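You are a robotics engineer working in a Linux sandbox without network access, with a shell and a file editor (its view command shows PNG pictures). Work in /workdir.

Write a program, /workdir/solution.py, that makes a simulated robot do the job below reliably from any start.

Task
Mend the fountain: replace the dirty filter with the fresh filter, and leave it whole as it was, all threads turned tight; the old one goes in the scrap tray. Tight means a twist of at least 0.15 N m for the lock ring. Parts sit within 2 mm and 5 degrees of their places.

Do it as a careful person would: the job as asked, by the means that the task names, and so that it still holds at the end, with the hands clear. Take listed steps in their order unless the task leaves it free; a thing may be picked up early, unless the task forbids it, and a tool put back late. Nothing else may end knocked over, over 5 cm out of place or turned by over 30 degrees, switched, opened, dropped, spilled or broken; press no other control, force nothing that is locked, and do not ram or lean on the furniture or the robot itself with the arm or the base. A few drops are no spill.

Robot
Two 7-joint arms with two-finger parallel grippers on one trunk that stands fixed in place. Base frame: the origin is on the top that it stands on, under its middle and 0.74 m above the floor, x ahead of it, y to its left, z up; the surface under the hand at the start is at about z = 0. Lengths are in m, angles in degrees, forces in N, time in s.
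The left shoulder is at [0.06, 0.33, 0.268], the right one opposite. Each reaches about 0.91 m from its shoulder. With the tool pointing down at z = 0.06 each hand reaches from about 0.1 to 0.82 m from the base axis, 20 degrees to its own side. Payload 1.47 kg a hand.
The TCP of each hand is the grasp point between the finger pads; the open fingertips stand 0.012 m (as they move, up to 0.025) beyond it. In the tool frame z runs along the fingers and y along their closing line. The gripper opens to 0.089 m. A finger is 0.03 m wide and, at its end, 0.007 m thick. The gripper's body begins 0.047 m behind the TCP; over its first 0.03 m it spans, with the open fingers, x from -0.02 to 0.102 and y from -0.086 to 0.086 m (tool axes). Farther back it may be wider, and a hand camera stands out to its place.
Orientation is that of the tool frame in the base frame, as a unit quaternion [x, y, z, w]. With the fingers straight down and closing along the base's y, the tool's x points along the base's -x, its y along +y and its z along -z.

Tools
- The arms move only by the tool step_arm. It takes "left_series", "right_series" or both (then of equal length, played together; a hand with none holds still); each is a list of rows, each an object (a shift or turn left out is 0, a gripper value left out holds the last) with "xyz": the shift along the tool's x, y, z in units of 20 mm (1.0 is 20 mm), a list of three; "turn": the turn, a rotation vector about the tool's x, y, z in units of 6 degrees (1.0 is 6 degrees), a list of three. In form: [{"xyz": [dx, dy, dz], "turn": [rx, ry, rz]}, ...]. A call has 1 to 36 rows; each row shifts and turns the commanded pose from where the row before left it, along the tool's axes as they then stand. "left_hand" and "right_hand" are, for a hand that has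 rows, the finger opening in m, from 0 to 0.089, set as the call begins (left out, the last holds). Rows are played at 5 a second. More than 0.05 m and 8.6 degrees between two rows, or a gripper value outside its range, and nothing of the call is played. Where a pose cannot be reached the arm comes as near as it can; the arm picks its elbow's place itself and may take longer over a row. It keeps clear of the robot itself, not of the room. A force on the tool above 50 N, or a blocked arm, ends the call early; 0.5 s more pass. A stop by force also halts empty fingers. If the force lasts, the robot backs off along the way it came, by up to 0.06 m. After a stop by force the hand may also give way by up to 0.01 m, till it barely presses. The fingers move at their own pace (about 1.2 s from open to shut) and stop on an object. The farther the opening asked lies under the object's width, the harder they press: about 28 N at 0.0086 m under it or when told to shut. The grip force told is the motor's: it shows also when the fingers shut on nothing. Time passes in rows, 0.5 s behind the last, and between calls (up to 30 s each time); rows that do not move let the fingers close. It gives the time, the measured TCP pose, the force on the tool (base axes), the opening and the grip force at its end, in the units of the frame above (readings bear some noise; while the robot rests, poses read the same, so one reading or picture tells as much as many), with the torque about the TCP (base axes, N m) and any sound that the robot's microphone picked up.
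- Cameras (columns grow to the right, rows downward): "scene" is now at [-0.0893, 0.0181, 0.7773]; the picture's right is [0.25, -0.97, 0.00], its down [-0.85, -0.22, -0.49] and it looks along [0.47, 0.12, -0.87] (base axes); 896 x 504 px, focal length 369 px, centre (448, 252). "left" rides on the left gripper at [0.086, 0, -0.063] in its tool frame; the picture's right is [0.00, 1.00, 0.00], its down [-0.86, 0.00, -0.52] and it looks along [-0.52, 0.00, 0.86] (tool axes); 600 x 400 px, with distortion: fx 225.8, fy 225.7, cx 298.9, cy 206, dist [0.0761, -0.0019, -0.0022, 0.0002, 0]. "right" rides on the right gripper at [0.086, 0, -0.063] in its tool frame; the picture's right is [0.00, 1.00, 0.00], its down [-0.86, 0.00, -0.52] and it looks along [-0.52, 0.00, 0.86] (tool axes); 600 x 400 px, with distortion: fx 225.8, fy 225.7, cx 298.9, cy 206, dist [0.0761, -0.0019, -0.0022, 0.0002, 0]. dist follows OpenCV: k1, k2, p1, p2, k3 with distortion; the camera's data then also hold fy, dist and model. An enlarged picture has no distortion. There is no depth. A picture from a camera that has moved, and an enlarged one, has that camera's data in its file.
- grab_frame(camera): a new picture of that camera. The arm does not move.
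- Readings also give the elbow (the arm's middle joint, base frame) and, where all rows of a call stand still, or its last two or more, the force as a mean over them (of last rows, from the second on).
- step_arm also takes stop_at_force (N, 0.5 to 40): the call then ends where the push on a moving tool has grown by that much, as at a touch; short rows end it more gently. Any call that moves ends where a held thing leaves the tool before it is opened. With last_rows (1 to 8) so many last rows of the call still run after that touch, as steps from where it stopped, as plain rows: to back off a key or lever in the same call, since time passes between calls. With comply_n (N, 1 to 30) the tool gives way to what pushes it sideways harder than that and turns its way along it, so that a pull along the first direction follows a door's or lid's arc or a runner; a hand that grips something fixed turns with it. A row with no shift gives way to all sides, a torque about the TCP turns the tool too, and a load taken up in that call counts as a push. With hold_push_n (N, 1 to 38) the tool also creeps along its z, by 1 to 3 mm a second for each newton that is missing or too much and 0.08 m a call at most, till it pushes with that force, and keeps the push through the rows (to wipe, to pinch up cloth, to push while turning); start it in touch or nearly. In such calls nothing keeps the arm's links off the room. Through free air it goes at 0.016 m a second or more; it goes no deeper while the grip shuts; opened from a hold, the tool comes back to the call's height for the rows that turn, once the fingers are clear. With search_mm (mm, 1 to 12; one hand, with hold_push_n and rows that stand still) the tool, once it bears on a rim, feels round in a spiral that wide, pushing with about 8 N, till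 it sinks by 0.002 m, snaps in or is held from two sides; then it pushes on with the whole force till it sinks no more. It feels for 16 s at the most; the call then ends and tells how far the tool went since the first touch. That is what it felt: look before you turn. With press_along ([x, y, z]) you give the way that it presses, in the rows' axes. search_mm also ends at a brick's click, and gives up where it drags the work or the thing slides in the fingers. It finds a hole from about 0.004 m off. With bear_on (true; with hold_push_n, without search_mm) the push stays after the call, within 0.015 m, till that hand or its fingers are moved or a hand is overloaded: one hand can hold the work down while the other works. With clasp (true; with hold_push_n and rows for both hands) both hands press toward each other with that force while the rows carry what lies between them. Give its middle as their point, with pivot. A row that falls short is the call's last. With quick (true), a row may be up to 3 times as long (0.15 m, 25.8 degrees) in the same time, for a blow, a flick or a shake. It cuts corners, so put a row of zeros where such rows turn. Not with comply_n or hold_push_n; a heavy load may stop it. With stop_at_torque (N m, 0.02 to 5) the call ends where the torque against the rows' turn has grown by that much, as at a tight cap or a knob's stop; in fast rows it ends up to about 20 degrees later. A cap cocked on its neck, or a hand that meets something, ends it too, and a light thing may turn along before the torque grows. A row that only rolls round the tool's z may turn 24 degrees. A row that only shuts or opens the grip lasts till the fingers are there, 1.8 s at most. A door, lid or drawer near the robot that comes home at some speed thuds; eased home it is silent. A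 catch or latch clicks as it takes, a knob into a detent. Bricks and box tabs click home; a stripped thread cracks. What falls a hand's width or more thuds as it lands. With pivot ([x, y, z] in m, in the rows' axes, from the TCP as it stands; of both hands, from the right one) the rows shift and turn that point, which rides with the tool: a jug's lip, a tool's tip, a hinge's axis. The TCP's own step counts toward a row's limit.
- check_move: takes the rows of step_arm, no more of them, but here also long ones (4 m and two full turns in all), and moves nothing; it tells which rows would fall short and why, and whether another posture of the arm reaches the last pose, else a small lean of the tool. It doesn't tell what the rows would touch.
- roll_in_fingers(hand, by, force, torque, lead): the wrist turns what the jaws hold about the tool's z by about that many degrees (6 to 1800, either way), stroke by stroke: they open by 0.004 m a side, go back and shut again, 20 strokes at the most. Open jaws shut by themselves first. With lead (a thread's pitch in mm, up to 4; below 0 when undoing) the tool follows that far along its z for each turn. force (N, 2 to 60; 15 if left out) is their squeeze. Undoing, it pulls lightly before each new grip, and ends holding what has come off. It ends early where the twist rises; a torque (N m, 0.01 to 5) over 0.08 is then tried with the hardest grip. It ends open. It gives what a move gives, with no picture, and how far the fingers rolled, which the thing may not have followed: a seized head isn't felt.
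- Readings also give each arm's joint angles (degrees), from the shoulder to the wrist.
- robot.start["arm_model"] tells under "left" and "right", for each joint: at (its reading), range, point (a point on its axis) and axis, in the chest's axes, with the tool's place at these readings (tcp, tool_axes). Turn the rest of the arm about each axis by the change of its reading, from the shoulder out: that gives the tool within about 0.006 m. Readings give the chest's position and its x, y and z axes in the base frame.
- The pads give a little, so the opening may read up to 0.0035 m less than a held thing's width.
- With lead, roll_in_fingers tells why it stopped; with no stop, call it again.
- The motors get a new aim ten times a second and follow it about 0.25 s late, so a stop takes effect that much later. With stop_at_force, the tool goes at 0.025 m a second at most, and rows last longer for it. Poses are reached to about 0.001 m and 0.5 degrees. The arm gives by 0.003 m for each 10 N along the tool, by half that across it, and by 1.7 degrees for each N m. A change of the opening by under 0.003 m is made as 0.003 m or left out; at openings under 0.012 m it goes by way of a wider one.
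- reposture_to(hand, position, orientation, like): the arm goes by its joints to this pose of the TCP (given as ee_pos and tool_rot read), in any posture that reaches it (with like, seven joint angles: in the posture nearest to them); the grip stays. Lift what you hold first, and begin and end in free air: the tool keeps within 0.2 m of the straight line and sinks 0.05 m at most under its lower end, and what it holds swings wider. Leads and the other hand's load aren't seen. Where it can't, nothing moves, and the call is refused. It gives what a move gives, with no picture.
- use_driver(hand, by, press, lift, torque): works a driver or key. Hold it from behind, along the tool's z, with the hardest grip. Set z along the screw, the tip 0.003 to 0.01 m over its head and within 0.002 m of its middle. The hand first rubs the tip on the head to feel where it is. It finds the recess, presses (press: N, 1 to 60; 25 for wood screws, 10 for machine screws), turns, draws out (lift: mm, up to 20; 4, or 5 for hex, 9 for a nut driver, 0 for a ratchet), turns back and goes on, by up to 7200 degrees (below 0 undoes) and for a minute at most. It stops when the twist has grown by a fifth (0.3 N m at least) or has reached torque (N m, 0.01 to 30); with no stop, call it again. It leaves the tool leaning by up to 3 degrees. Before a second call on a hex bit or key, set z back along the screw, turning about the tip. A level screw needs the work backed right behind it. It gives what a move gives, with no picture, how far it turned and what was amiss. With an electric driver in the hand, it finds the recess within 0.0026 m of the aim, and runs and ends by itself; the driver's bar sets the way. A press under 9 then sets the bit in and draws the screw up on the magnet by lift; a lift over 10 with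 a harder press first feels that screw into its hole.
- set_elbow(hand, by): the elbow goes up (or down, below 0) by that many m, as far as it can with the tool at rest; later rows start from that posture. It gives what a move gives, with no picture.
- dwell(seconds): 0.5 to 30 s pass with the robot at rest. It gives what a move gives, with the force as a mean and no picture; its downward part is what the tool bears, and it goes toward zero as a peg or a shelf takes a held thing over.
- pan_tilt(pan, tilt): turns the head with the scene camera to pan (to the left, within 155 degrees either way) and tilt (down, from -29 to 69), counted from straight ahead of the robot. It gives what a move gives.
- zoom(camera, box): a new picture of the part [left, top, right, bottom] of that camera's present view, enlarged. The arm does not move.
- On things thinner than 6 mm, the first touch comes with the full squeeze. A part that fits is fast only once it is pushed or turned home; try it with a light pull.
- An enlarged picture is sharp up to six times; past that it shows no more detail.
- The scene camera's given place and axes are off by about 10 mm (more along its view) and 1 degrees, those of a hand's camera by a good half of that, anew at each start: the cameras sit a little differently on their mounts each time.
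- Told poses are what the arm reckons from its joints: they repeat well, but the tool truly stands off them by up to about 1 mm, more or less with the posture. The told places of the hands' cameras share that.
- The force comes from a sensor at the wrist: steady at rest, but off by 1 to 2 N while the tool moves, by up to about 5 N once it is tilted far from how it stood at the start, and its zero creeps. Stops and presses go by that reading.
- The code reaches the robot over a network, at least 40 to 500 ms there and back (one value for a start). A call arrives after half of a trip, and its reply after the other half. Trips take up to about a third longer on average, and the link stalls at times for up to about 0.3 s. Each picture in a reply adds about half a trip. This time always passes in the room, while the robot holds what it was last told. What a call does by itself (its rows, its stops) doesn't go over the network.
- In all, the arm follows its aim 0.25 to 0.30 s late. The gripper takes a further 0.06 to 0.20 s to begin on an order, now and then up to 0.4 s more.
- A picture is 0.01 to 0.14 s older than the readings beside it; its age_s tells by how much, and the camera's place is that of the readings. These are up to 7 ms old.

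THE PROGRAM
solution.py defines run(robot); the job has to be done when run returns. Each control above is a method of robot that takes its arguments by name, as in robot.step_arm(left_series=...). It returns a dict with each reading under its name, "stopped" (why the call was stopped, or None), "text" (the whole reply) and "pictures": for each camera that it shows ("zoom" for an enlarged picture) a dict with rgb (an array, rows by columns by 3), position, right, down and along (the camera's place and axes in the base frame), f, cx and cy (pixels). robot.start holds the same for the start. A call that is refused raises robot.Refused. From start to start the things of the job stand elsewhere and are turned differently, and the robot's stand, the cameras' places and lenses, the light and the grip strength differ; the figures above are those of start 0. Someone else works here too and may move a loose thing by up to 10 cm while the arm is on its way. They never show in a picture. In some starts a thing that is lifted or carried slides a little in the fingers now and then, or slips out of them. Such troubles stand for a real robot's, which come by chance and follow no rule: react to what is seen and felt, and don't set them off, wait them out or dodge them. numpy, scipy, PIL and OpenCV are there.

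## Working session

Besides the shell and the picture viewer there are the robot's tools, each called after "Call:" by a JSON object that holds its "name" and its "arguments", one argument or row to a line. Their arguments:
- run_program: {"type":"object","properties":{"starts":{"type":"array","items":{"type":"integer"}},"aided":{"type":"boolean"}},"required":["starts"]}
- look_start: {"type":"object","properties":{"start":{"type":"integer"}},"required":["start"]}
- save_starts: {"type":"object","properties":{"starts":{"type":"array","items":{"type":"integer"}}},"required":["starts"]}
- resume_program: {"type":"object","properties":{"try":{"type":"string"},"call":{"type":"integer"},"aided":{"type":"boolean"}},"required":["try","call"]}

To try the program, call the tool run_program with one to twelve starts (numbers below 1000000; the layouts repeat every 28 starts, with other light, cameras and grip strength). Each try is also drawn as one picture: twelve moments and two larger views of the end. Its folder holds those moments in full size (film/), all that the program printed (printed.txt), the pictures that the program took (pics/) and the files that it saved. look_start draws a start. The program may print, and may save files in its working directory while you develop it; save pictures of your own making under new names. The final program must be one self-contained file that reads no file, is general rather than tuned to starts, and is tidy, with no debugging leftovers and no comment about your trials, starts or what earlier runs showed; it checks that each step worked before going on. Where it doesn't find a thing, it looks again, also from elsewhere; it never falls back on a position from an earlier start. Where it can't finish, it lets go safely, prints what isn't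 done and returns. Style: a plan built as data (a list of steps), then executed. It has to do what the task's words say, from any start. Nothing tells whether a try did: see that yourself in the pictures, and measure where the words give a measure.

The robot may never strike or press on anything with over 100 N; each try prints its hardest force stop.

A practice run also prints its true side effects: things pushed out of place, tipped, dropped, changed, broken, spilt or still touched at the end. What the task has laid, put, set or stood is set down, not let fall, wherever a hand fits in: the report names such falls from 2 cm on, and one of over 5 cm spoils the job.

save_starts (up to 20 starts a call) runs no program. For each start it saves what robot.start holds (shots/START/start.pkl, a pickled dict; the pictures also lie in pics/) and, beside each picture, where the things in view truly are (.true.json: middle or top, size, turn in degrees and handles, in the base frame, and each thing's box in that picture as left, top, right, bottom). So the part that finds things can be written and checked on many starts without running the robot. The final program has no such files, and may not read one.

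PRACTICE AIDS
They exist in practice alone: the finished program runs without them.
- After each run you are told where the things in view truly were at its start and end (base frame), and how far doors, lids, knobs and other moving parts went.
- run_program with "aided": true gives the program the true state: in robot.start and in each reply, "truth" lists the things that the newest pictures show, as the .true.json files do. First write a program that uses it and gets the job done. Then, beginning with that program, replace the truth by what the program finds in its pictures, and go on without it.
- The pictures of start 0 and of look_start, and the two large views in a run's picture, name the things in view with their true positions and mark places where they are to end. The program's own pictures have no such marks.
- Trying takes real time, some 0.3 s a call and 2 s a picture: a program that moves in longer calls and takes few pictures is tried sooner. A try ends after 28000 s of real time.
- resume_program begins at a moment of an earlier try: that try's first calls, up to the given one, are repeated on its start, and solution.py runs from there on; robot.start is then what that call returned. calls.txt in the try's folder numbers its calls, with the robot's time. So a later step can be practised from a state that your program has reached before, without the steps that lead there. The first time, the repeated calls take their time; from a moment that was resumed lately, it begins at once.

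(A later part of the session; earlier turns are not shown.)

```bash
cd /workdir && ls src dev && cat src/a_base.py && cat src/e_room.py
```

```text
dev:
cal.pkl
cap.jpg
capfit.py
cast.py
cast2.py
col.py
col2.py
collect.py
dims.py
drops.py
e1.py
e2.py
ed.py
env.py
exp.sh
final_v7.py
hard.py
hue.py
inject.py
j5.py
jj.py
last.sh
lay.py
lean.py
lib0.py
lint.py
loads.py
m.jpg
m0.jpg
m12.jpg
m18.jpg
m24.jpg
m6.jpg
map2.py
maps.py
mont.py
off.py
post.py
pots.py
pots2.py
probe_self.py
proxy.py
rec.py
ringh.py
shapes0.py
show.sh
src_v1
src_v2
src_v3
src_v4
src_v5
src_v6
src_v7
stands.py
t.py
t1.py
t2.py
t3.py
t4.py
t5.py
t6.py
t7.py
t8.py
t9.py
u1.py
u2.py
v0.py
widths.py
x.py

src:
a_base.py
b_shapes.py
c_things.py
d_vision.py
e_room.py
f_arm.py
g_watch.py
h_choice.py
i_job.py
"""Replace the filter of the flower fountain.

The parts are strung on the post of the basin. They are taken off from the top down and
parked on the table, the filters are swapped, and the parts go back in reverse order.
Lengths are in m, angles in degrees, and poses are 4 x 4 matrices in the base frame.
"""
from contextlib import suppress
from copy import copy
from dataclasses import dataclass, replace
from itertools import chain, islice, product, repeat
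from operator import itemgetter
from typing import Callable, NamedTuple

import cv2
import numpy as np
from scipy import ndimage
from scipy.optimize import least_squares
from scipy.spatial.transform import Rotation

first_of = itemgetter(0)


class Trouble(Exception):
    """A step did not work out."""


# ---------------------------------------------------------------- geometry

def shift(x=0.0, y=0.0, z=0.0):
    pose = np.eye(4)
    pose[:3, 3] = x, y, z
    return pose


def turn(x=0.0, y=0.0, z=0.0):
    """The turn by a rotation vector."""
    pose = np.eye(4)
    pose[:3, :3] = cv2.Rodrigues(np.radians([x, y, z]))[0]
    return pose


def inverse(pose):
    return np.linalg.inv(pose)


def carry(pose, points):
    return np.asarray(points) @ pose[:3, :3].T + pose[:3, 3]


def turn_of(pose):
    return Rotation.from_matrix(pose[:3, :3]).as_rotvec(degrees=True)


def nudged(pose, change):
    """The pose after a shift (mm) and a turn in its own axes."""
    return pose @ shift(*np.asarray(change[:3]) / 1000) @ turn(*change[3:])


def length(vectors):
    return np.linalg.norm(vectors, axis=-1)


def unit(vectors):
    return vectors / np.maximum(length(vectors), 1e-12)[..., None]


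def level(vector):
    """The level direction of a vector."""
    return unit(vector * (1, 1, 0))


def wrap(angle, period=360):
    return (angle + period / 2) % period - period / 2


def bearing(vectors):
    return np.degrees(np.arctan2(vectors[..., 1], vectors[..., 0]))


def around(radius, angles, z=0.0):
    angles = np.radians(angles)
    return np.stack(np.broadcast_arrays(radius * np.cos(angles), radius * np.sin(angles), z), -1)


def tilt_of(pose):
    return np.degrees(np.arccos(np.clip(pose[2, 2], -1, 1)))


def yaw_of(poses):
    return np.degrees(np.arctan2(poses[..., 1, 0] - poses[..., 0, 1], poses[..., 0, 0] + poses[..., 1, 1]))


def upright(pose, z):
    """The pose set upright at a height."""
    return shift(*pose[:2, 3], z) @ turn(z=yaw_of(pose))


def apart(first, second):
    """The level distance between poses."""
    return length((first - second)[..., :2, 3])


def pointing(heading, lean=0.0):
    """The tool pointing down with its camera looking along the heading, leaning to the camera's side."""
    return turn(z=heading) @ turn(y=180 - lean)


def heading_of(tools):
    return yaw_of(tools @ turn(y=180))


def turns(step, period=360):
    return np.array([turn(z=angle) for angle in range(0, period, step)])


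def about(point, change):
    """The same turn, but about a point."""
    return shift(*point) @ change @ shift(*-point)


def strides(poses, pace, degrees=7.0):
    """Poses at most a pace apart along straight ways through the given ones, without the first."""
    path = []
    for start, end in zip(poses, poses[1:]):
        change = inverse(start) @ end
        way, twist = change[:3, 3], turn_of(change)
        count = int(max(length(way) / pace, length(twist) / degrees)) + 1
        path += [start @ shift(*way * share) @ turn(*twist * share) for share in np.arange(1, count + 1) / count]
    return path


# ---------------------------------------------------------------- the room

SHOULDER = np.array([0.06, 0.33, 0.268])
ROBOT_PILLARS = [(0.0, 0.0, 0.055, 0.8), (0.06, 0.33, 0.06, 0.45), (0.06, -0.33, 0.06, 0.45)]
TALLEST = 0.28
LAYER = 0.02


class Place(NamedTuple):
    """A pose for a thing, which may be turned by multiples of the period, or freely if that is 0."""
    pose: np.ndarray
    period: int = 0
    cost: float = 0.0


class Room:
    """Where the things of the job are, and how high everything else on the table may reach."""

    def __init__(self):
        self.table = 0.0
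        self.poses = {}
        self.stack = {thing: shift(z=thing.seat) for thing in STACK}
        self.turns = {}         # how the part on each seat was turned before it was taken off
        self.fallen = set()     # the things that have not been stood upright since they slipped
        self.cells = ground(0.01)
        self.heights = np.full(self.cells.shape[:2], TALLEST)
        self.distances = None

    def pose_of(self, thing):
        return self.poses[BASIN] @ self.stack[thing] if thing in self.stack else self.poses.get(thing)

    def forget(self, thing):
        self.stack.pop(thing, None)
        self.poses.pop(thing, None)

    def lose(self, thing, pose):
        """Note that a thing fell from a pose. If that was at the post, it is looked for there first."""
        self.forget(thing)
        self.fallen.add(thing)
        if apart(pose, self.poses[BASIN]) < 0.03:
            self.stack[thing] = shift(z=thing.seat + PROUD.get(thing, 0))

    def fountain(self, things=None):
        """The shape of the parts that are on the post, in the basin's frame."""
        base = POST if DISH in self.stack else BASIN.shape
        return Group([base] + [Group([thing.shape], seat) for thing, seat in self.stack.items()
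                               if things is None or thing in things])

    def carve(self, view):
        """Nothing stands where a view sees through to the bare table."""
        bare = view.bare_table()
        for z in np.arange(0, TALLEST, LAYER):
            clear = sample(bare, view.project(self.cells + (0, 0, self.table + z))) > 0.9
            self.heights[clear] = self.heights[clear].clip(max=z)
        self.distances = None

    def chart(self, views):
        """Carve all heights anew. Along and just beyond the table's edges a hand may pass, but put nothing down."""
        self.heights[:] = TALLEST
        for view in views:
            self.carve(view)
        stretches = ndimage.label(self.heights == 0)[0]
        widest = stretches == 1 + np.bincount(stretches.ravel())[1:].argmax()
        corners = cv2.boxPoints(cv2.minAreaRect(np.argwhere(widest.T))).round().astype(np.int32)
        inside = ndimage.binary_erosion(cv2.fillConvexPoly(widest * 1.0, corners, 1), np.ones((3, 3)), iterations=4)
        self.heights[~inside & (ndimage.distance_transform_edt(~inside, sampling=0.01) < 0.22)] = LAYER
        for thing in self.poses:
            self.explain(thing)

    def explain(self, thing):
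        """Take a thing that has been found out of the unknown heights."""
        self.heights[length(self.cells[..., :2] - self.poses[thing][:2, 3]) < thing.radius + 0.035] = 0
        self.distances = None

    def pillars(self):
        """The known things as upright cylinders: x, y, radius and top."""
        for thing in [*self.poses, *self.stack] if BASIN in self.poses else []:
            x, y, z = thing.middle(self.pose_of(thing))
            yield thing, (x, y, thing.radius, z + thing.height / 2 + thing.dip(self.pose_of(thing)))
            if thing is BASIN:
                yield POST, (x, y, 0.012, self.table + POST_TIP)

    def clutter_gaps(self, points):
        """How far points are from all that is not part of the job."""
        if self.distances is None:
            free = np.arange(0.0, 0.5, LAYER) > np.where(self.heights > 0, self.heights + 0.001, -1)[..., None]
            self.distances = ndimage.distance_transform_edt(free, sampling=(0.01, 0.01, LAYER))
        index = (points - self.cells[0, 0] - (0, 0, self.table)) / (0.01, 0.01, LAYER)
        return ndimage.map_coordinates(self.distances, np.moveaxis(index, -1, 0), order=1, mode="nearest")

    def gaps(self, points, ignored=()):
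        """How far points are from all that stands on the table."""
        gaps = self.clutter_gaps(points)
        for x, y, radius, top in ROBOT_PILLARS + [pillar for thing, pillar in self.pillars() if thing not in ignored]:
            beside, above = length(points[..., :2] - (x, y)) - radius, points[..., 2] - top
            gaps = np.minimum(gaps, np.where((beside > 0) & (above > 0), np.hypot(beside, above),
                                             np.maximum(beside, above)))
        return gaps

    def is_bare(self, spot):
        return self.heights[length(self.cells[..., :2] - spot[:2]) < 0.02].min() == 0

    def on_other_hub(self, thing, pose):
        return any(apart(self.pose_of(other), shift(*thing.middle(pose))) < 0.02
                   for other in [*self.poses, *self.stack] if other.width and other is not thing)

    def under(self, pose):
        """The things that a pose lies in or over."""
        return [thing for thing, (x, y, radius, _) in self.pillars() if length(pose[:2, 3] - (x, y)) < radius]

    def floor(self, thing, spot):
        """The place below a spot at which a thing comes to lie."""
        heights = [self.pose_of(base)[2, 3] + base.floor for base in self.under(shift(*spot))
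                   if base not in (thing, POST) and base.floor]
        return shift(*spot[:2], max(heights, default=self.table))

    def spots(self, thing, kept=()):
        """Free places on the table for a thing, away from those kept for the dish."""
        poses = np.array([shift(x, y, self.table) for x, y, _ in self.cells[::3, ::3].reshape(-1, 3)])
        gaps = [self.gaps(poses[:, :3, 3], [thing])] + [apart(poses, pose) - DISH.radius for pose in kept]
        costs = 5 * apart(poses, self.poses[BASIN]) + crowding(np.min(gaps, 0) - thing.radius - 0.01, 0.045)
        costs += sum(crowding(apart(poses, shift(x, y)) - 0.12, 0.16) for x, y, *_ in ROBOT_PILLARS)
        return [Place(poses[index], 0, costs[index]) for index in np.argsort(costs)[:150]]

    def seat(self, thing):
        """A part's place on the post, turned as it was at first and lined up with the dish's holes."""
        spin, holes = self.turns.get(thing.seat, 0.0), self.turns.get(DISH.seat, 0.0)
        spin -= wrap(spin - holes, DISH.period)
        return [Place(self.poses[BASIN] @ shift(z=thing.seat) @ turn(z=spin), thing.period)]

    def in_tray(self):
        return [Place(self.poses[TRAY] @ shift(z=TRAY.floor))]


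def crowding(gaps, wish):
    """A cost that grows as gaps get narrower than wished."""
    return np.where(gaps > 0, 3 * (1 - gaps / wish).clip(0) ** 2, np.inf)
```

```bash
cd /workdir && cat src/b_shapes.py src/c_things.py && cat dev/map2.py dev/cast2.py
```

```text
# ---------------------------------------------------------------- shapes
# A shape has edges (points with their directions), faces (points on its upper side),
# and tells which points it hides from an eye.

def line(start, end, step=0.0015):
    count = max(2, int(length(end - start) / step))
    return start + np.outer((np.arange(count) + 0.5) / count, end - start), np.tile(unit(end - start), (count, 1))


def circle(radius, z):
    angles = np.linspace(0, 360, int(500 * radius ** 0.55), endpoint=False)
    return around(radius, angles, z), around(1, angles + 90)


def through_slab(start, way, low, high):
    way = np.where(np.abs(way) < 1e-9, 1e-9, way)
    first, second = (low - start) / way, (high - start) / way
    return np.minimum(first, second), np.maximum(first, second)


def through_circle(start, way, radius):
    square = (way[:, :2] ** 2).sum(1) + 1e-12
    middle = -(start[:, :2] * way[:, :2]).sum(1) / square
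    half = np.sqrt((middle ** 2 - ((start[:, :2] ** 2).sum(1) - radius ** 2) / square).clip(0))
    return middle - half, middle + half


class Drum:
    """An upright cylinder or tube in mm. Shown names its visible edges; "back" is the top's outline."""

    def __init__(self, radius, foot, top, shown="foot top side bore", bore=0.0):
        self.radius, self.foot, self.top, self.bore = np.array([radius, foot, top, bore]) / 1000
        self.has_sides = "side" in shown
        circles = {"foot": (self.radius, self.foot), "top": (self.radius, self.top),
                   "back": (self.radius, self.top), "bore": (self.bore, self.top), "exit": (self.bore, self.foot)}
        self.circles = {name: circle(*circles[name]) for name in shown.split() if name in circles}
        self.faces = circle((self.radius + self.bore) / 2 * (top > foot), self.top)[0][::3]

    def edges(self, eye):
        for name, (points, ways) in self.circles.items():
            kept = (np.cross(ways, eye - points)[:, 2] * (eye[2] - self.top) > 0) | (name != "back")
            yield points[kept], ways[kept]
        if self.has_sides and length(eye[:2]) > 1.2 * self.radius:
            spread = np.degrees(np.arccos(self.radius / length(eye[:2])))
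            for angle in bearing(eye) + np.array([spread, -spread]):
                yield line(*around(self.radius, angle, np.array([self.foot, self.top])))

    def hides(self, points, eye, skin=0.0003):
        if self.top == self.foot:
            return np.zeros(len(points), bool)
        way = eye - points
        walls = through_circle(points, way, self.radius - skin)
        ends = through_slab(points[:, 2], way[:, 2], self.foot + skin, self.top - skin)
        enter, leave = np.maximum(walls[0], ends[0]).clip(0), np.minimum(walls[1], ends[1])
        hole = through_circle(points, way, self.bore + skin if self.bore else 0.0)
        return (enter < leave) & ~((hole[0] <= enter) & (leave <= hole[1]))


class Block:
    """A box between two corners in mm, which shows the top edges along its x."""

    def __init__(self, first, second):
        self.first, self.second = np.array([first, second]) / 1000
        self.faces = np.zeros((0, 3))

    def edges(self, eye):
        (left, near, _), (right, far, top) = self.first, self.second
        return [line(np.array([left, y, top]), np.array([right, y, top]), step=0.004) for y in (near, far)]

    def hides(self, points, eye):
        enter, leave = through_slab(points, unit(eye - points), self.first, self.second)
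        return enter.max(1).clip(0.001) < leave.min(1)


class Group:
    """Shapes that stand together in a frame."""

    def __init__(self, shapes, frame=np.eye(4)):
        self.shapes, self.frame, self.unframe = shapes, frame, inverse(frame)
        self.faces = carry(frame, np.concatenate([shape.faces for shape in shapes]))

    def edges(self, eye):
        eye = carry(self.unframe, eye)
        for shape in self.shapes:
            for points, ways in shape.edges(eye):
                yield carry(self.frame, points), ways @ self.frame[:3, :3].T

    def hides(self, points, eye):
        points, eye = carry(self.unframe, points), carry(self.unframe, eye)
        return np.any([shape.hides(points, eye) for shape in self.shapes], 0)


def wreath(shape, count, out=0.0, squeeze=1.0):
    """Copies of a shape round the axis, so many mm out, narrowed by the squeeze."""
    frame = shift(x=out / 1000) @ np.diag([1, squeeze, 1, 1])
    return Group([Group([shape], turn(z=360 * index / count) @ frame) for index in range(count)])


def fingers(opening):
    """The fingers in the tool frame."""
    inner = 500 * opening
    tip = np.sqrt(55 ** 2 - (inner - 9) ** 2) - 30.5
    return wreath(Group([Block((-16, inner - 1, -60), (16, inner + thickness, tip - back))
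                         for thickness, back in ((8, -1), (18, 14), (45, 40))]), 2)


# ---------------------------------------------------------------- the things of the job

WIDE_OPEN = 0.089
GAPE = 0.022            # how much wider than a thing the fingers open
LEANS = (8, 16, 24, 32, 40, 48, 56, 64)
TUMBLES = (20, 90, 160, 180)

# Ranges of log(red / green), of log(green / blue) and of green.
YELLOW = ((-0.1, 0.5), (0.8, 9.0), (50, 999))
PINK = ((0.12, 0.8), (-0.6, -0.03), (40, 999))
GREEN = ((-2.0, -0.2), (0.2, 3.0), (25, 999))
OLIVE = ((-0.08, 0.19), (-0.04, 0.9), (25, 235))
WHITE = ((-0.14, 0.12), (-0.14, 0.14), (105, 999))
GREY = ((-0.25, 0.1), (-0.3, 0.08), (20, 190))
DARK = ((-0.25, 0.1), (-0.3, 0.08), (15, 125))
PALE = ((-0.7, 0.1), (-0.4, 0.1), (60, 999))
WOOD = ((0.13, 0.58), (0.0, 0.55), (20, 190))


@dataclass(frozen=True, eq=False)
class Thing:
    """A thing with its origin in the middle of its foot."""
    name: str
    shape: Group
    colour: tuple
    radius: float
    height: float
    patch: float            # radius of the disc that its colour fills
    period: int = 0         # the turn after which it looks the same; 0 if it is round
    seat: float = 0.0       # height of its foot in the fountain
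    width: float = 0.0      # of the hub that it is held by
    hold: float = 0.0       # height at which the pads hold it
    lean: float = 0.0       # of the tool, so that the post passes behind the hand
    flats: range = range(0, 360, 15)    # the headings at which the pads lie well on the hub
    tilts: tuple = LEANS                # at which it may come to lie after a fall
    floor: float = 0.0                  # height at which other things can lie in it
    skirt: float = 0.0                  # width of what covers the hub when it is upside down

    def grips(self, pose=np.eye(4)):
        """Sets of tool poses in the thing's frame, the best set first, for the thing as it lies."""
        def gripping(height, lean, pad, headings):
            return np.array([shift(z=height) @ pointing(heading, lean) @ inverse(shift(*pad)) for heading in headings])

        if tilt_of(pose) > 135 and self.skirt:
            return [gripping(0.001, 115, (-0.009, 0, 0.003), range(0, 360, self.period))]
        if tilt_of(pose) > 135:
            tools = gripping(0.002, -155, (self.width / 2 - 0.017, 0, 0.02), (72, 252) if self.period else self.flats)
            downward = -(pose @ tools)[:, 2, 2]
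            return [tools[downward >= min(0.85, downward.max())]]
        if tilt_of(pose) > 70:
            height, heading = max(self.height, 0.016), bearing(pose[2])
            return [gripping(height, -65, (0, 0, 0.02), [heading]),
                    gripping(height, -90, (0, 0, 0.02), [heading]) @ turns(180)]
        if self.lean:
            return [gripping(self.hold, self.lean, (0.006, 0, 0.018), self.flats)]
        pads = {0: (0, 0, 0.018), -22: (-0.008, 0, 0.02), 22: (0.008, 0, 0.02)}
        return [gripping(self.hold, lean, pad, self.flats) for lean, pad in pads.items()]

    def span(self, pose):
        """Its width between the pads when it is taken from a pose."""
        return self.skirt if tilt_of(pose) > 135 and self.skirt else self.width

    def opening(self, pose):
        return min(self.span(pose) + GAPE, WIDE_OPEN)

    def middle(self, pose):
        return carry(pose, (0, 0, self.height / 2))

    def dip(self, pose):
        """How far its rim reaches above and below its middle for being tilted."""
        return self.radius * length(pose[2, :2])

    def lying(self, tip):
        """The pose in which it lies over the origin of a level top when it is tipped by a turn."""
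        points = np.vstack([points for points, _ in self.shape.edges(np.array([0.0, 0.0, 1.0]))] + [np.zeros(3)])
        return shift(*-self.middle(tip)[:2], -carry(tip, points)[:, 2].min()) @ tip


CAP = Thing("nozzle cap", Group([
    Drum(12, 0, 10, "foot back side exit", bore=6.2), Drum(10.8, 10, 13, "back"), Drum(1.75, 16.2, 16.2, "top"),
]), YELLOW, radius=0.012, height=0.016, patch=0.012, seat=0.152, width=0.024, hold=0.010, tilts=TUMBLES)
PETALS = Thing("petal ring", Group([
    Drum(12.8, 0, 14, "top side bore exit", bore=6.4),
    wreath(Drum(15.6, 0, 1.7, "foot back"), 6, out=27, squeeze=0.66),
]), PINK, radius=0.043, height=0.014, patch=0.034, period=60, seat=0.137, width=0.026, hold=0.012,
    tilts=(*LEANS, 180), skirt=0.074)
STEM = Thing("flower stem", Group([
    Drum(10.7, 0, 30, "foot top side bore exit", bore=6.4),
    wreath(Drum(15, 10.2, 12, "foot back"), 2, out=26, squeeze=0.575),
]), GREEN, radius=0.042, height=0.030, patch=0.016, period=180, seat=0.107, width=0.021, hold=0.023,
    flats=range(0, 360, 36), tilts=TUMBLES)
RING = Thing("lock ring", Group([
    Drum(16.6, 3, 14, bore=9), Drum(14, 0, 3, "foot exit", bore=9),
]), GREY, radius=0.017, height=0.014, patch=0.017, seat=0.093, width=0.0335, hold=0.010, tilts=TUMBLES)
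DISH = Thing("drinking dish", Group([
    Drum(88, 5.6, 12.1, "foot back", bore=85), Drum(86, 5.6, 8.1, "", bore=9.5), Drum(19.7, 8.1, 23, bore=9.5),
    wreath(Drum(2.7, 8.1, 8.1, "top"), 12, out=66),
]), WHITE, radius=0.088, height=0.023, patch=0.088, period=30, seat=0.070, width=0.040, hold=0.019, lean=30,
    flats=range(15, 360, 30), floor=0.008)
FRESH_FILTER = Thing("fresh filter", Group([
    Drum(55, 0, 9, "foot top bore", bore=51.5), Drum(52, 0, 7, "", bore=9), Drum(17, 7, 22, bore=9),
    wreath(Block((19, -1.5, 7), (50, 1.5, 9)), 6),
]), WHITE, radius=0.055, height=0.022, patch=0.055, period=60, seat=0.052, width=0.034, hold=0.019, lean=30,
    flats=range(15, 360, 30), floor=0.008)
DIRTY_FILTER = replace(FRESH_FILTER, name="dirty filter", colour=OLIVE)
POST = Group([Drum(7.7, 52, 90, "side"), Drum(8.5, 90, 100, ""), Drum(6, 100, 158, "side back"),
              Drum(4.8, 158, 160, "top")])
BASIN = Thing("fountain", Group([
    Drum(86.2, 20, 74.5, "back bore", bore=80), Drum(82, 52, 59, "bore", bore=56.5), POST,
]), PALE, radius=0.088, height=0.075, patch=0.088, period=60, floor=0.055)
TRAY = Thing("scrap tray", Group([
    Drum(80, 0, 4, "", bore=50), wreath(Block((-72, 82, 0), (72, 85, 22)), 4),
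]), DARK, radius=0.11, height=0.022, patch=0.09, period=90, floor=0.004)
FLOWER = replace(PETALS, shape=Group([PETALS.shape, Group([CAP.shape], shift(z=CAP.seat - PETALS.seat))]))
BRIM = replace(DISH, colour=PALE, period=0)

STACK = [DIRTY_FILTER, DISH, RING, STEM, PETALS, CAP]
POST_TIP = 0.160
BASIN_FOOT = 0.073
PITCH = 2                               # of the lock ring's thread, in mm
PROUD = {RING: 0.006, CAP: 0.001}       # how far above their seats these rest until they are fastened
exec(open('/workdir/dev/env.py').read())
def views_of(run,n=18):
    fs=sorted([f for f in glob.glob(run+'/pics/*.png') if not os.path.basename(f).startswith('000')],key=lambda f:int(os.path.basename(f).split('_')[0]))[:n]
    return [(os.path.basename(f),View(picfile(f),type('C',(),dict(error=np.eye(4)))(),[])) for f in fs]
if __name__=='__main__':
    run=sys.argv[1]; V=views_of(run); r=Room(); r.table=-0.008
    ims=[]
    for n,v in V:
        if 'zoom' in n: continue
        im=v.rgb.astype(np.uint8).copy(); w=v.mask(WOOD); b=v.bare_table(); im[w&~b]=im[w&~b]//2+(0,0,110); im[b]=im[b]//2+(0,110,0); ims.append(im)
        red=v.mask(((0.13,1.2),(0,0.8),(20,190))); H=v.hues()
        print(n,[np.percentile(h[red],[10,50,90]).round(2) for h in H])
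    for n,v in V: r.carve(v)
    ims.append(draw_room(r)); r.chart([v for _,v in V]); ims.append(draw_room(r))
    sheet(ims,4,w=420)
exec(open('/workdir/dev/cast.py').read().split("if __name__")[0])
D=starts(); R={}
def mode(H,start=(0,0),radii=(0.25,0.15,0.1,0.06,0.06)):
    h=H[(H[...,2]>70)&(H[...,2]<215)][:,:2]; m=np.array(start,float)
    for r in radii:
        k=length(h-m)<r
        if k.sum()<10: return np.array([9,9]),0
        m=np.median(h[k],0)
    return m,k.sum()/H[...,0].size
for s,d in D.items():
    for c in('scene','left','right'):
        rgb=cv2.GaussianBlur(np.array(Image.open(d+f'/pics/000_{c}.png').convert('RGB')).astype(np.float32),(0,0),1.5); H=hues(rgb)
        ref=np.median(H[440:500,455:470].reshape(-1,3),0) if c=='scene' else np.median(np.vstack([H[310:350,150:170].reshape(-1,3),H[310:350,425:445].reshape(-1,3)]),0)
        R[s,c]=(ref,*mode(H[::2,::2]))
pickle.dump(R,open('/tmp/cast.pkl','wb'))
for cams in (['scene'],['left','right']):
    A=np.array([[*v[0],*v[1],v[2]] for k,v in R.items() if k[1] in cams]); K=[k for k in R if k[1] in cams]
    print(cams,len(A)); print(np.percentile(A,[0,1,5,25,50,75,95,99,100],axis=0).round(3)); d=A[:,3:5]-A[:,:2]
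    print('mode-ref',np.percentile(d,[0,5,25,50,75,95,100],axis=0).T.round(3))
    for i in np.argsort(-np.abs(A[:,0]-np.median(A[:,0])))[:8]: print('  ',K[i],A[i])
```

```bash
cd /workdir && cat src/d_vision.py src/g_watch.py
```

```text
# ---------------------------------------------------------------- seeing

# How far a fit may stray from its guess: shifts in mm and turns, in the base axes.
FREE = (10, 10, 10, 8, 8, 20)
LYING = (10, 10, 1, 0.5, 0.5, 20)
FALLEN = (10, 10, 2, 8, 8, 20)
STRUNG = (0.7, 0.7, 3, 2, 2, 20)
CENTRED = (1, 1, 0.01, 0.01, 0.01, 0.01)
HELD = (0.5, 0.5, 0.5, 0.7, 0.7, 2)
SLID = (2, 2, 2, 4, 4, 4)


def told_pose(picture):
    pose = np.eye(4)
    pose[:3] = np.transpose([picture[key] for key in ("right", "down", "along", "position")])
    return pose


def lens_of(picture):
    matrix = np.array([[picture["f"], 0, picture["cx"]], [0, picture["f"], picture["cy"]], [0, 0, 1]])
    return matrix, np.array(picture.get("dist", np.zeros(5)), float)


class View:
    """An undistorted picture with its camera's pose, its edges, and the shapes that block it."""

    def __init__(self, picture, camera, blockers):
        self.focal, self.centre = picture["f"], np.array([picture["cx"], picture["cy"]])
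        self.told, self.camera, self.blockers = told_pose(picture), camera, blockers
        self.rgb = cv2.GaussianBlur(cv2.undistort(picture["rgb"], *lens_of(picture)).astype(np.float32), (0, 0), 1.0)
        slope = (cv2.Scharr(self.rgb, -1, 1, 0) + 1j * cv2.Scharr(self.rgb, -1, 0, 1)) / 32
        self.power, self.grain = (np.abs(slope) ** 2).sum(2), (slope ** 2).sum(2)
        self.noise = max(6 * np.median(self.power), 4.0)

    @property
    def pose(self):
        return self.told @ self.camera.error

    @property
    def eye(self):
        return self.pose[:3, 3]

    def behind(self, shape, pose):
        view = copy(self)
        view.blockers = self.blockers + [Group([shape], pose)]
        return view

    def past_load(self):
        arm = self.camera.arm
        return self.behind(arm.load.shape, arm.load_pose) if arm and arm.load else self

    def project(self, points):
        local = (points - self.eye) @ self.pose[:3, :3]
        return self.centre + self.focal * local[..., :2] / local[..., 2:].clip(1e-3)

    def shows(self, points):
        pixels = self.project(points)
        seen = ((pixels > 3) & (pixels < np.array(self.rgb.shape[1::-1]) - 4)).all(1)
        for blocker in self.blockers:
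            seen &= ~blocker.hides(points, self.eye)
        return seen

    def hues(self):
        red, green, blue = np.moveaxis(self.rgb + 4, 2, 0)
        return np.log(red / green), np.log(green / blue), green

    def mask(self, colour):
        return np.all([(low < value) & (value < high) for value, (low, high) in zip(self.hues(), colour)], 0)

    def bare_table(self):
        """The pixels in wide, plain stretches of wood. Clay pots are a little redder than the wood around them."""
        wood, redness = ndimage.binary_erosion(ndimage.binary_closing(self.mask(WOOD)), iterations=2), self.hues()[0]
        if wood.any():
            clay = ndimage.binary_opening(redness > np.percentile(redness[wood], 75) + 0.1, iterations=2)
            wood &= ~ndimage.maximum_filter(clay, 11)
        stretch = ndimage.label(ndimage.binary_erosion(wood & (self.power < (0.065 * self.rgb[..., 1]) ** 2)))[0]
        wide = (stretch > 0) & (np.bincount(stretch.ravel())[stretch] > 1000)
        return wood & ndimage.binary_closing(wide, iterations=5)

    def edges(self, shape, pose):
        """The points and directions of a shape's visible edges."""
        points, ways = map(np.concatenate, zip(*Group([shape], pose).edges(self.eye)))
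        seen = self.behind(shape, pose).shows(points)
        return points[seen], ways[seen]

    def across(self, points, ways):
        """The pixels of edge points, and the directions across their edges."""
        pixels = self.project(points)
        return pixels, unit(self.project(points + 1e-4 * ways) - pixels)[..., ::-1] * (1, -1)

    def match(self, pixels, normals, width):
        """How far the picture's nearest edge lies from each pixel, and how clear it is."""
        steps = np.linspace(-2.5, 2.5, 21) * width
        grain = sample(self.grain, pixels[:, None] + steps[:, None] * normals[:, None])
        strength = (grain * (normals @ (1, -1j))[:, None] ** 2).real.clip(0)
        weight = (strength if width < 2 else np.sqrt(strength * self.noise)) * np.exp(-0.5 * (steps / width) ** 2)
        peak = weight.max(1)
        return weight ** 2 @ steps / ((weight ** 2).sum(1) + 1e-9), peak / (peak + self.noise)

    def refine(self, shape, pose, slack, widths=(0.002, 0.001, 0.0005, 0.0003)):
        """Pull a shape's edges onto the picture's. Gives the share of them that match, and the pose."""
        moved = np.zeros(6)
        stiffness = np.array([*np.array(slack[:3]) / 1000, *np.radians(slack[3:])]) ** -2.0
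        for width in widths:
            points, ways = self.edges(shape, pose)
            if len(points) < 20:
                return 0.0, pose
            reach = max(1.2, width * self.focal / length(points.mean(0) - self.eye))
            for _ in range(5):
                pixels, normals = self.across(points, ways)
                gap, trust = self.match(pixels, normals, reach)
                by_shift = ((self.project(points + 1e-5 * np.eye(3)[:, None]) - pixels) * normals).sum(2).T / 1e-5
                slope = np.hstack([by_shift, np.cross(points - pose[:3, 3], by_shift)])
                weighted = slope.T * trust / (reach ** 2 + 2 * gap ** 2) / 10
                step = np.linalg.solve(weighted @ slope + np.diag(stiffness), weighted @ gap - moved * stiffness)
                change = shift(*step[:3]) @ about(pose[:3, 3], turn(*np.degrees(step[3:])))
                moved, pose, points, ways = moved + step, change @ pose, carry(change, points), ways @ change[:3, :3].T
        grain = sample(self.grain, pixels) * (normals @ (1, -1j)) ** 2
        matches = trust * (np.abs(gap) < reach) * (np.abs(np.angle(grain)) < 0.6)
        by_direction = np.linalg.eigvals(np.linalg.pinv(normals.T @ normals) @ (normals.T * matches) @ normals).real
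        return float(min(matches.mean(), 1.5 * by_direction.min())), pose

    def fit(self, shape, guesses, offsets, slack, step=0.002):
        """The best fit of a shape, from each of the guesses shifted by each of the offsets."""
        blur = max(0.8, 0.5 * step * self.focal / length(guesses[0][:3, 3] - self.eye))
        field = ndimage.gaussian_filter(self.grain / (self.power + self.noise), blur)
        rough = []
        for guess in guesses:
            points, ways = self.edges(shape, guess)
            if len(points) >= 20:
                stride = len(points) // 150 + 1
                pixels, normals = self.across(points[::stride] + offsets[:, None], ways[::stride])
                scores = (sample(field, pixels) * (normals @ (1, -1j)) ** 2).real.mean(1)
                rough.append((scores.max(), shift(*offsets[scores.argmax()]) @ guess))
        fits = [self.refine(shape, pose, slack) for _, pose in sorted(rough, key=first_of)[-3:]]
        return max(fits, key=first_of, default=(0.0, guesses[0]))

    def has_colour(self, thing, pose):
        """Whether about the thing's hue is at a pose, at any brightness."""
        points = carry(pose, thing.shape.faces)
        pixels = self.project(points[self.shows(points)])
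        return len(pixels) < 4 or sample(self.mask(np.add(thing.colour[:2], (-0.04, 0.04))), pixels).mean() > 0.45

    def patches(self, thing, z):
        """Places at a height where the thing's colour fills a patch of its size, the likeliest first."""
        cells = ground(0.004, z)
        mask = sample(self.mask(thing.colour), self.project(cells))
        inner, outer = thing.patch / 0.004, 1.2 * thing.patch / 0.004 + 3
        out = length(np.moveaxis(np.indices((2 * int(outer) + 1,) * 2), 0, 2) - int(outer))
        disc, border = out <= inner, (out > 1.1 * inner + 1) & (out <= outer)
        score = cv2.filter2D(mask, -1, disc / disc.sum() - border / border.sum())
        while score.max() > 0.35:
            spot = cells[np.unravel_index(score.argmax(), score.shape)]
            if self.shows(spot + circle(thing.radius, 0)[0]).mean() > 0.65:
                yield spot
            score[length(cells - spot) < thing.patch + 0.02] = 0


def sample(image, pixels):
    return ndimage.map_coordinates(image, [pixels[..., 1], pixels[..., 0]], np.result_type(image, float), order=1)


def ground(step, z=0.0):
    """A grid of points over all that the arms can reach."""
    x, y = np.mgrid[-0.3:0.85:step, -0.95:0.95:step]
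    return np.stack([x, y, np.full_like(x, z)], -1)


def spread(reach, step=0.002, axes=np.eye(3)[:2]):
    """Offsets that fill a disc in the plane of two axes."""
    marks = step * np.arange(-round(reach / step), round(reach / step) + 1)
    return np.array([pair for pair in product(marks, marks) if np.hypot(*pair) <= reach + step / 2]) @ axes


def spins(thing, pose):
    """The pose at all the turns about its axis that look different."""
    return pose @ turns(5 if thing.radius > 0.05 else 10, thing.period or 1)


class Camera:
    def __init__(self, rig, name, arm=None):
        picture = rig.robot.start["pictures"][name]
        self.rig, self.name, self.arm = rig, name, arm
        self.lens, self.size = lens_of(picture), np.array(picture["rgb"].shape[1::-1])
        self.mount = inverse(self.carrier) @ told_pose(picture)
        self.error = np.eye(4)

    @property
    def carrier(self):
        return self.arm.pose if self.arm else np.eye(4)

    def view(self, picture):
        blockers = [Group([fingers(self.arm.opening)], self.arm.pose)] if self.arm else []
        return View(picture, self, blockers)

    def wide(self):
        return self.view(self.rig.call("grab_frame", camera=self.name)["pictures"][self.name])

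    def close_up(self, points):
        """An enlarged view that takes in the points."""
        local = carry(inverse(self.carrier @ self.mount @ self.error), points)
        rays = (local / local[:, 2:].clip(0.01)).clip((-1.5, -1.5, 1), (1.5, 1.5, 1))
        pixels = cv2.projectPoints(rays, np.zeros(3), np.zeros(3), *self.lens)[0][:, 0].clip(0, self.size)
        half = self.size / 2 * np.clip((np.ptp(pixels, axis=0) / self.size).max(), 1 / 6, 1)
        middle = ((pixels.min(0) + pixels.max(0)) / 2).clip(half, self.size - half)
        box = np.concatenate([middle - half, middle + half]).round().tolist()
        return self.view(self.rig.call("zoom", camera=self.name, box=box)["pictures"]["zoom"])


# ---------------------------------------------------------------- finding and measuring

# Shares of a shape's edges that have to match.
SURE = 0.55
LIKELY = 0.42
PERHAPS = 0.3


def outline(pose, radius, *heights):
    return carry(pose, np.concatenate([circle(radius, z)[0] for z in heights]))


class Watch:
    """Keeps the room up to date from what the three cameras see."""

    def __init__(self, rig, room, arms):
        self.room, self.arms, self.head = room, arms, Camera(rig, "scene")
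        self.overviews, self.sightings = [], []

    def look_round(self, first=None, angles=(50, 0, -50, -25, 25, 75, 110)):
        """Wide views of the table: from the first arm where it is, from the head, and from both hands."""
        if first:
            yield first.camera.wide()
        for arm in self.arms:
            arm.stand_by()
        yield self.head.wide()
        for arm in self.arms:
            for angle in angles:
                if arm.travel(arm.lookout(angle), None if arm.load else WIDE_OPEN):
                    yield arm.camera.wide()
            arm.stand_by()

    def survey(self):
        self.overviews = []
        for wide in self.look_round(angles=(100, 50, 0, -50)):
            self.overviews.append(wide)
            self.room.carve(wide)
            if not self.sightings and (view := self.spot_fountain(wide)):
                self.sight(view)
        self.room.chart(self.overviews)
        if not self.sightings:
            raise Trouble("the fountain is not to be seen")

    def search_fountain(self, arm=None):
        if not any(map(self.spot_fountain, self.look_round(arm))):
            raise Trouble("the fountain is not to be seen")

    def spot_fountain(self, wide):
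        """Find the fountain by its flower or its brim, however it is tilted. Gives the close view of it."""
        mark = FLOWER if CAP in self.room.stack else BRIM
        tilts = [turn(*around(tilt, angle)) for tilt, count in ((0, 1), (5, 6), (10, 12), (14, 18))
                 for angle in range(0, 360, 360 // count)]
        for spot in islice(wide.patches(mark, self.room.table + mark.seat), 3):
            view = wide.camera.close_up(outline(shift(*spot[:2], self.room.table), 0.11, 0.07, 0.14)).past_load()
            top = view.fit(mark.shape, spins(mark, shift(*spot)), spread(0.024), LYING)[1]
            offsets = np.vstack([spread(0.006, 0.003) + depth * unit(view.eye - spot) for depth in (-0.015, 0, 0.015)])
            if self.fit_fountain(view, top @ tilts @ shift(z=-mark.seat), offsets):
                return view
        return None

    def fit_fountain(self, view, guesses, offsets):
        quality, pose = view.fit(self.room.fountain(set(self.room.stack) - {STEM}), guesses, offsets, FREE, 0.003)
        LOG("  sight", view.camera.name, round(quality, 2), pose[:3, 3], round(tilt_of(pose), 1)); CMP(BASIN, pose)  #DEV
        if quality > SURE:
            self.room.poses[BASIN] = pose
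            self.room.explain(BASIN)
        return quality > SURE

    def sight(self, view):
        """Work out from this view of the fountain and all earlier ones where it and the cameras truly are."""
        pose = self.room.poses[BASIN]
        self.sightings.append((view, inverse(view.pose) @ pose))
        cameras = [self.head] + [arm.camera for arm in self.arms]
        marks = np.vstack([around(0.07, np.arange(0, 360, 90), 0.08), around(0.03, np.arange(0, 360, 120), 0.15)])

        def misfit(changes):
            errors = dict(zip(cameras, changes[6:].reshape(3, 6)))
            rays = [unit(carry(inverse(nudged(view.told, errors[view.camera])) @ nudged(pose, changes[:6]), marks))
                    - unit(carry(seen, marks)) for view, seen in self.sightings]
            return np.concatenate([np.ravel(rays) / 0.002, changes[6:] / np.tile([7, 7, 12, 0.6, 0.6, 0.6], 3)])

        changes = least_squares(misfit, np.zeros(24)).x.reshape(4, 6)
        for camera, change in zip(cameras, changes[1:]):
            camera.error = nudged(np.eye(4), change)
        self.room.poses[BASIN] = nudged(pose, changes[0])
        self.changes = changes  #DEV

    def calibrate(self):
        """Look at the fountain with each hand from sides that differ as much as can be."""
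        for arm in self.arms:
            arm.other.stand_by()
            middle = shift(*carry(self.room.poses[BASIN], (0, 0, 0.11)))
            tools = np.array([middle @ pointing(heading, lean) @ shift(z=-0.14)
                              for heading in range(0, 360, 20) for lean in (-25, 0, 25)])
            costs = arm.strain(tools) + crowding(arm.clearance(tools, WIDE_OPEN), 0.03)
            novelty, count = np.full(len(tools), 2.0), 0
            while count < 4 and costs.min() < np.inf:
                best = np.argmax(novelty - costs)
                costs[best] = np.inf
                if arm.travel(tools[best], WIDE_OPEN):
                    view = arm.camera.close_up(self.fountain_outline(0.02))
                    self.room.carve(view)
                    offsets = np.vstack([spread(0.03, 0.003) + (0, 0, z) for z in np.linspace(-0.024, 0.024, 7)])
                    if self.fit_fountain(view, [self.room.poses[BASIN]], offsets):
                        self.sight(view)
                        count += 1
                    changes = (tools - tools[best])[:, :3, :3]
                    novelty = np.minimum(novelty, length(changes[:, :, 1]) + 2 * length(changes[:, 2]))
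        if len(self.sightings) < 4:
            raise Trouble("the fountain could not be seen from enough sides")
        self.room.table = outline(self.room.poses[BASIN], BASIN_FOOT, 0.0)[:, 2].min()
        self.room.chart(self.overviews + [view for view, _ in self.sightings])
        LOG("  calibrated", self.changes[1:].round(2), "table", self.room.table); CMP(BASIN, self.room.poses[BASIN])  #DEV

    def fountain_outline(self, margin):
        pose = self.room.poses[BASIN]
        return np.vstack([outline(pose, BASIN.radius + margin, 0.08), outline(pose, 0.02 + margin, 0.17)])

    def past_fountain(self, view):
        return view.past_load().behind(Group([BASIN.shape, self.room.fountain()]), self.room.poses[BASIN])

    def fit_lying(self, view, thing, spot, reach, step):
        """The best fit of a thing that lies near a spot, in any way that it may have fallen."""
        def merit(fit):
            quality, pose = fit
            afloat = (pose - thing.lying(pose) - floor)[2, 3]
            return quality - min(8 * abs(afloat), 0.1)

        floor, offsets, ray = self.room.floor(thing, spot), spread(reach, step), view.eye - spot
        fits = [view.fit(thing.shape, spins(thing, floor), offsets, LYING, step)]
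        for tilt in thing.tilts if thing in self.room.fallen else []:
            tipped = floor @ turns(12) @ thing.lying(turn(x=tilt))
            along_ray = shift(*ray[:2] * (thing.middle(tipped[0]) - spot)[2] / ray[2])
            pose = view.fit(thing.shape, along_ray @ tipped, offsets, FALLEN, step)[1]
            fits.append(view.fit(thing.shape, spins(thing, pose), spread(0), FALLEN))
        if len(fits) > 1: LOG("    tumbles", [(round(q, 2), round(tilt_of(p))) for q, p in fits])  #DEV
        fits = [fit for fit in fits if view.has_colour(thing, fit[1]) and not self.room.on_other_hub(thing, fit[1])]
        return max(fits, key=merit, default=(0.0, floor))

    def spot(self, view, thing):
        """The fits of a thing lying anywhere on the table or on the fountain in a view, the best first."""
        view, room = self.past_fountain(view), self.room
        spots = view.patches(thing, room.table + thing.height / 2)
        if thing in room.fallen:
            high = view.patches(thing, room.floor(thing, room.poses[BASIN][:3, 3])[2, 3] + thing.height / 2)
            spots = chain(islice(filter(room.is_bare, spots), 3),
                          (spot for spot in high if BASIN in room.under(shift(*spot))))
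        fits = [self.fit_lying(view, thing, spot, 0.02, 0.003) for spot in islice(spots, 5)]
        return sorted(fits, key=first_of, reverse=True)

    def find(self, thing):
        fits = [fit for view in self.overviews for fit in self.spot(view, thing)]
        quality, pose = max(fits, key=first_of, default=(0.0, None))
        LOG("  find", thing.name, round(quality, 2))  #DEV
        if quality < SURE:
            self.search(thing)
        else:
            self.room.poses[thing] = pose
            self.room.explain(thing)
        CMP(thing, self.room.poses[thing])  #DEV

    def search(self, thing, arm=None):
        """Look for a thing from one place after another."""
        self.room.forget(thing)
        for wide in self.look_round(arm):
            for quality, pose in self.spot(wide, thing)[:2]:
                LOG("  search", thing.name, wide.camera.name, round(quality, 2))  #DEV
                if quality > PERHAPS and self.measure(wide.camera, thing, pose):
                    return self.room.explain(thing)
        raise Trouble(f"the {thing.name} is not to be seen")

    def measure(self, camera, thing, guess):
        """Fit a thing that lies near a guessed pose. Tells whether it is there."""
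        spot, half = thing.middle(guess), thing.height / 2
        view = self.past_fountain(camera.close_up(outline(shift(*spot), max(thing.radius + 0.02, 0.06), -half, half)))
        quality, pose = self.fit_lying(view, thing, spot, 0.016, 0.002)
        if 0 < quality < SURE:
            quality, pose = view.refine(thing.shape, pose, FREE)
        LOG("  measure", thing.name, round(quality, 2), round(tilt_of(pose))); CMP(thing, pose)  #DEV
        if quality > SURE:
            leans = thing.dip(pose) > 0.002 or tilt_of(pose) > 90
            self.room.poses[thing] = pose if leans else upright(pose, self.room.floor(thing, spot)[2, 3])
        return quality > SURE

    def measure_fountain(self, view):
        """Fit the fountain as a whole, and then without the discs, which may sit off its axis."""
        basin = self.room.poses[BASIN]
        quality, pose = view.fit(self.room.fountain(), spins(BASIN, basin), spread(0.016), LYING)
        LOG("  fountain", round(quality, 2)); CMP(BASIN, pose)  #DEV
        if quality < LIKELY:
            doubtful = self.room.fallen & set(self.room.stack)
            for thing in doubtful:
                self.room.forget(thing)
            if not doubtful:
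                self.search_fountain(view.camera.arm)
            raise Trouble("the fountain is not as it was")
        pose = pose @ turn(z=yaw_of(basin) - yaw_of(pose))
        pose = view.refine(self.room.fountain([RING, STEM, PETALS, CAP]), pose, CENTRED, widths=(0.0005, 0.0003))[1]
        self.room.poses[BASIN] = shift(*carry(pose, (0, 0, 0.12))) @ turn(z=yaw_of(basin)) @ shift(z=-0.12)
        CMP(BASIN, self.room.poses[BASIN])  #DEV

    def measure_on_post(self, arm, thing):
        """See where the fountain stands, and how its top part sits on it. Gives its height above its seat."""
        view = arm.camera.close_up(self.fountain_outline(0.005))
        self.measure_fountain(view)
        basin = self.room.poses[BASIN]
        view = view.behind(self.room.fountain(set(self.room.stack) - {thing}), basin)
        offsets = np.linspace((0, 0, -0.006), (0, 0, 0.006), 13) if thing is RING else spread(0.002)
        quality, pose = view.fit(thing.shape, spins(thing, self.room.pose_of(thing)), offsets, STRUNG)
        LOG("  on post", thing.name, round(quality, 2), view.has_colour(thing, pose), ((inverse(basin) @ pose)[:3, 3] * 1000 - (0, 0, thing.seat * 1000)).round(1), round(tilt_of(pose), 1)); CMP(thing, pose)  #DEV
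        if quality < (LIKELY if thing in self.room.fallen else PERHAPS) or not view.has_colour(thing, pose):
            self.room.forget(thing)
            self.room.fallen.add(thing)
            raise Trouble(f"the {thing.name} is not on the post")
        self.room.fallen.discard(thing)
        proud, spin = pose[2, 3] - basin[2, 3] - thing.seat, yaw_of(pose) - yaw_of(basin)
        self.room.stack[thing] = shift(z=thing.seat + np.clip(proud, 0, PROUD.get(thing, 0))) @ turn(z=spin)
        return proud

    def measure_load(self, arm, also=np.zeros((0, 3))):
        """See how the thing sits in the fingers. Gives the view past it."""
        thing, guess = arm.load, arm.load_pose
        view = arm.camera.close_up(np.vstack([outline(guess, max(thing.radius + 0.02, 0.06), 0.0, thing.height), also]))
        pads = carry(guess, (0, 0, thing.hold))
        guesses = [about(pads, turn(*angle * arm.pose[:3, 1])) @ guess for angle in range(-24, 25, 8)]
        slid = view.fit(thing.shape, guesses, spread(0.012, axes=arm.pose[:3, ::2].T), SLID)
        held = view.refine(thing.shape, guess, HELD, widths=(0.001, 0.0005, 0.0003))
        quality, pose = held if held[0] > slid[0] - 0.15 else slid
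        LOG("  load", arm.name, thing.name, round(slid[0], 2), round(held[0], 2), ((inverse(arm.pose) @ (pose - guess))[:3, 3] * 1000).round(1), turn_of(inverse(arm.pose) @ pose @ inverse(guess) @ arm.pose).round(1)); CMP(thing, pose)  #DEV
        if quality > LIKELY:
            arm.grip = inverse(pose) @ arm.pose
        return view.past_load()
```

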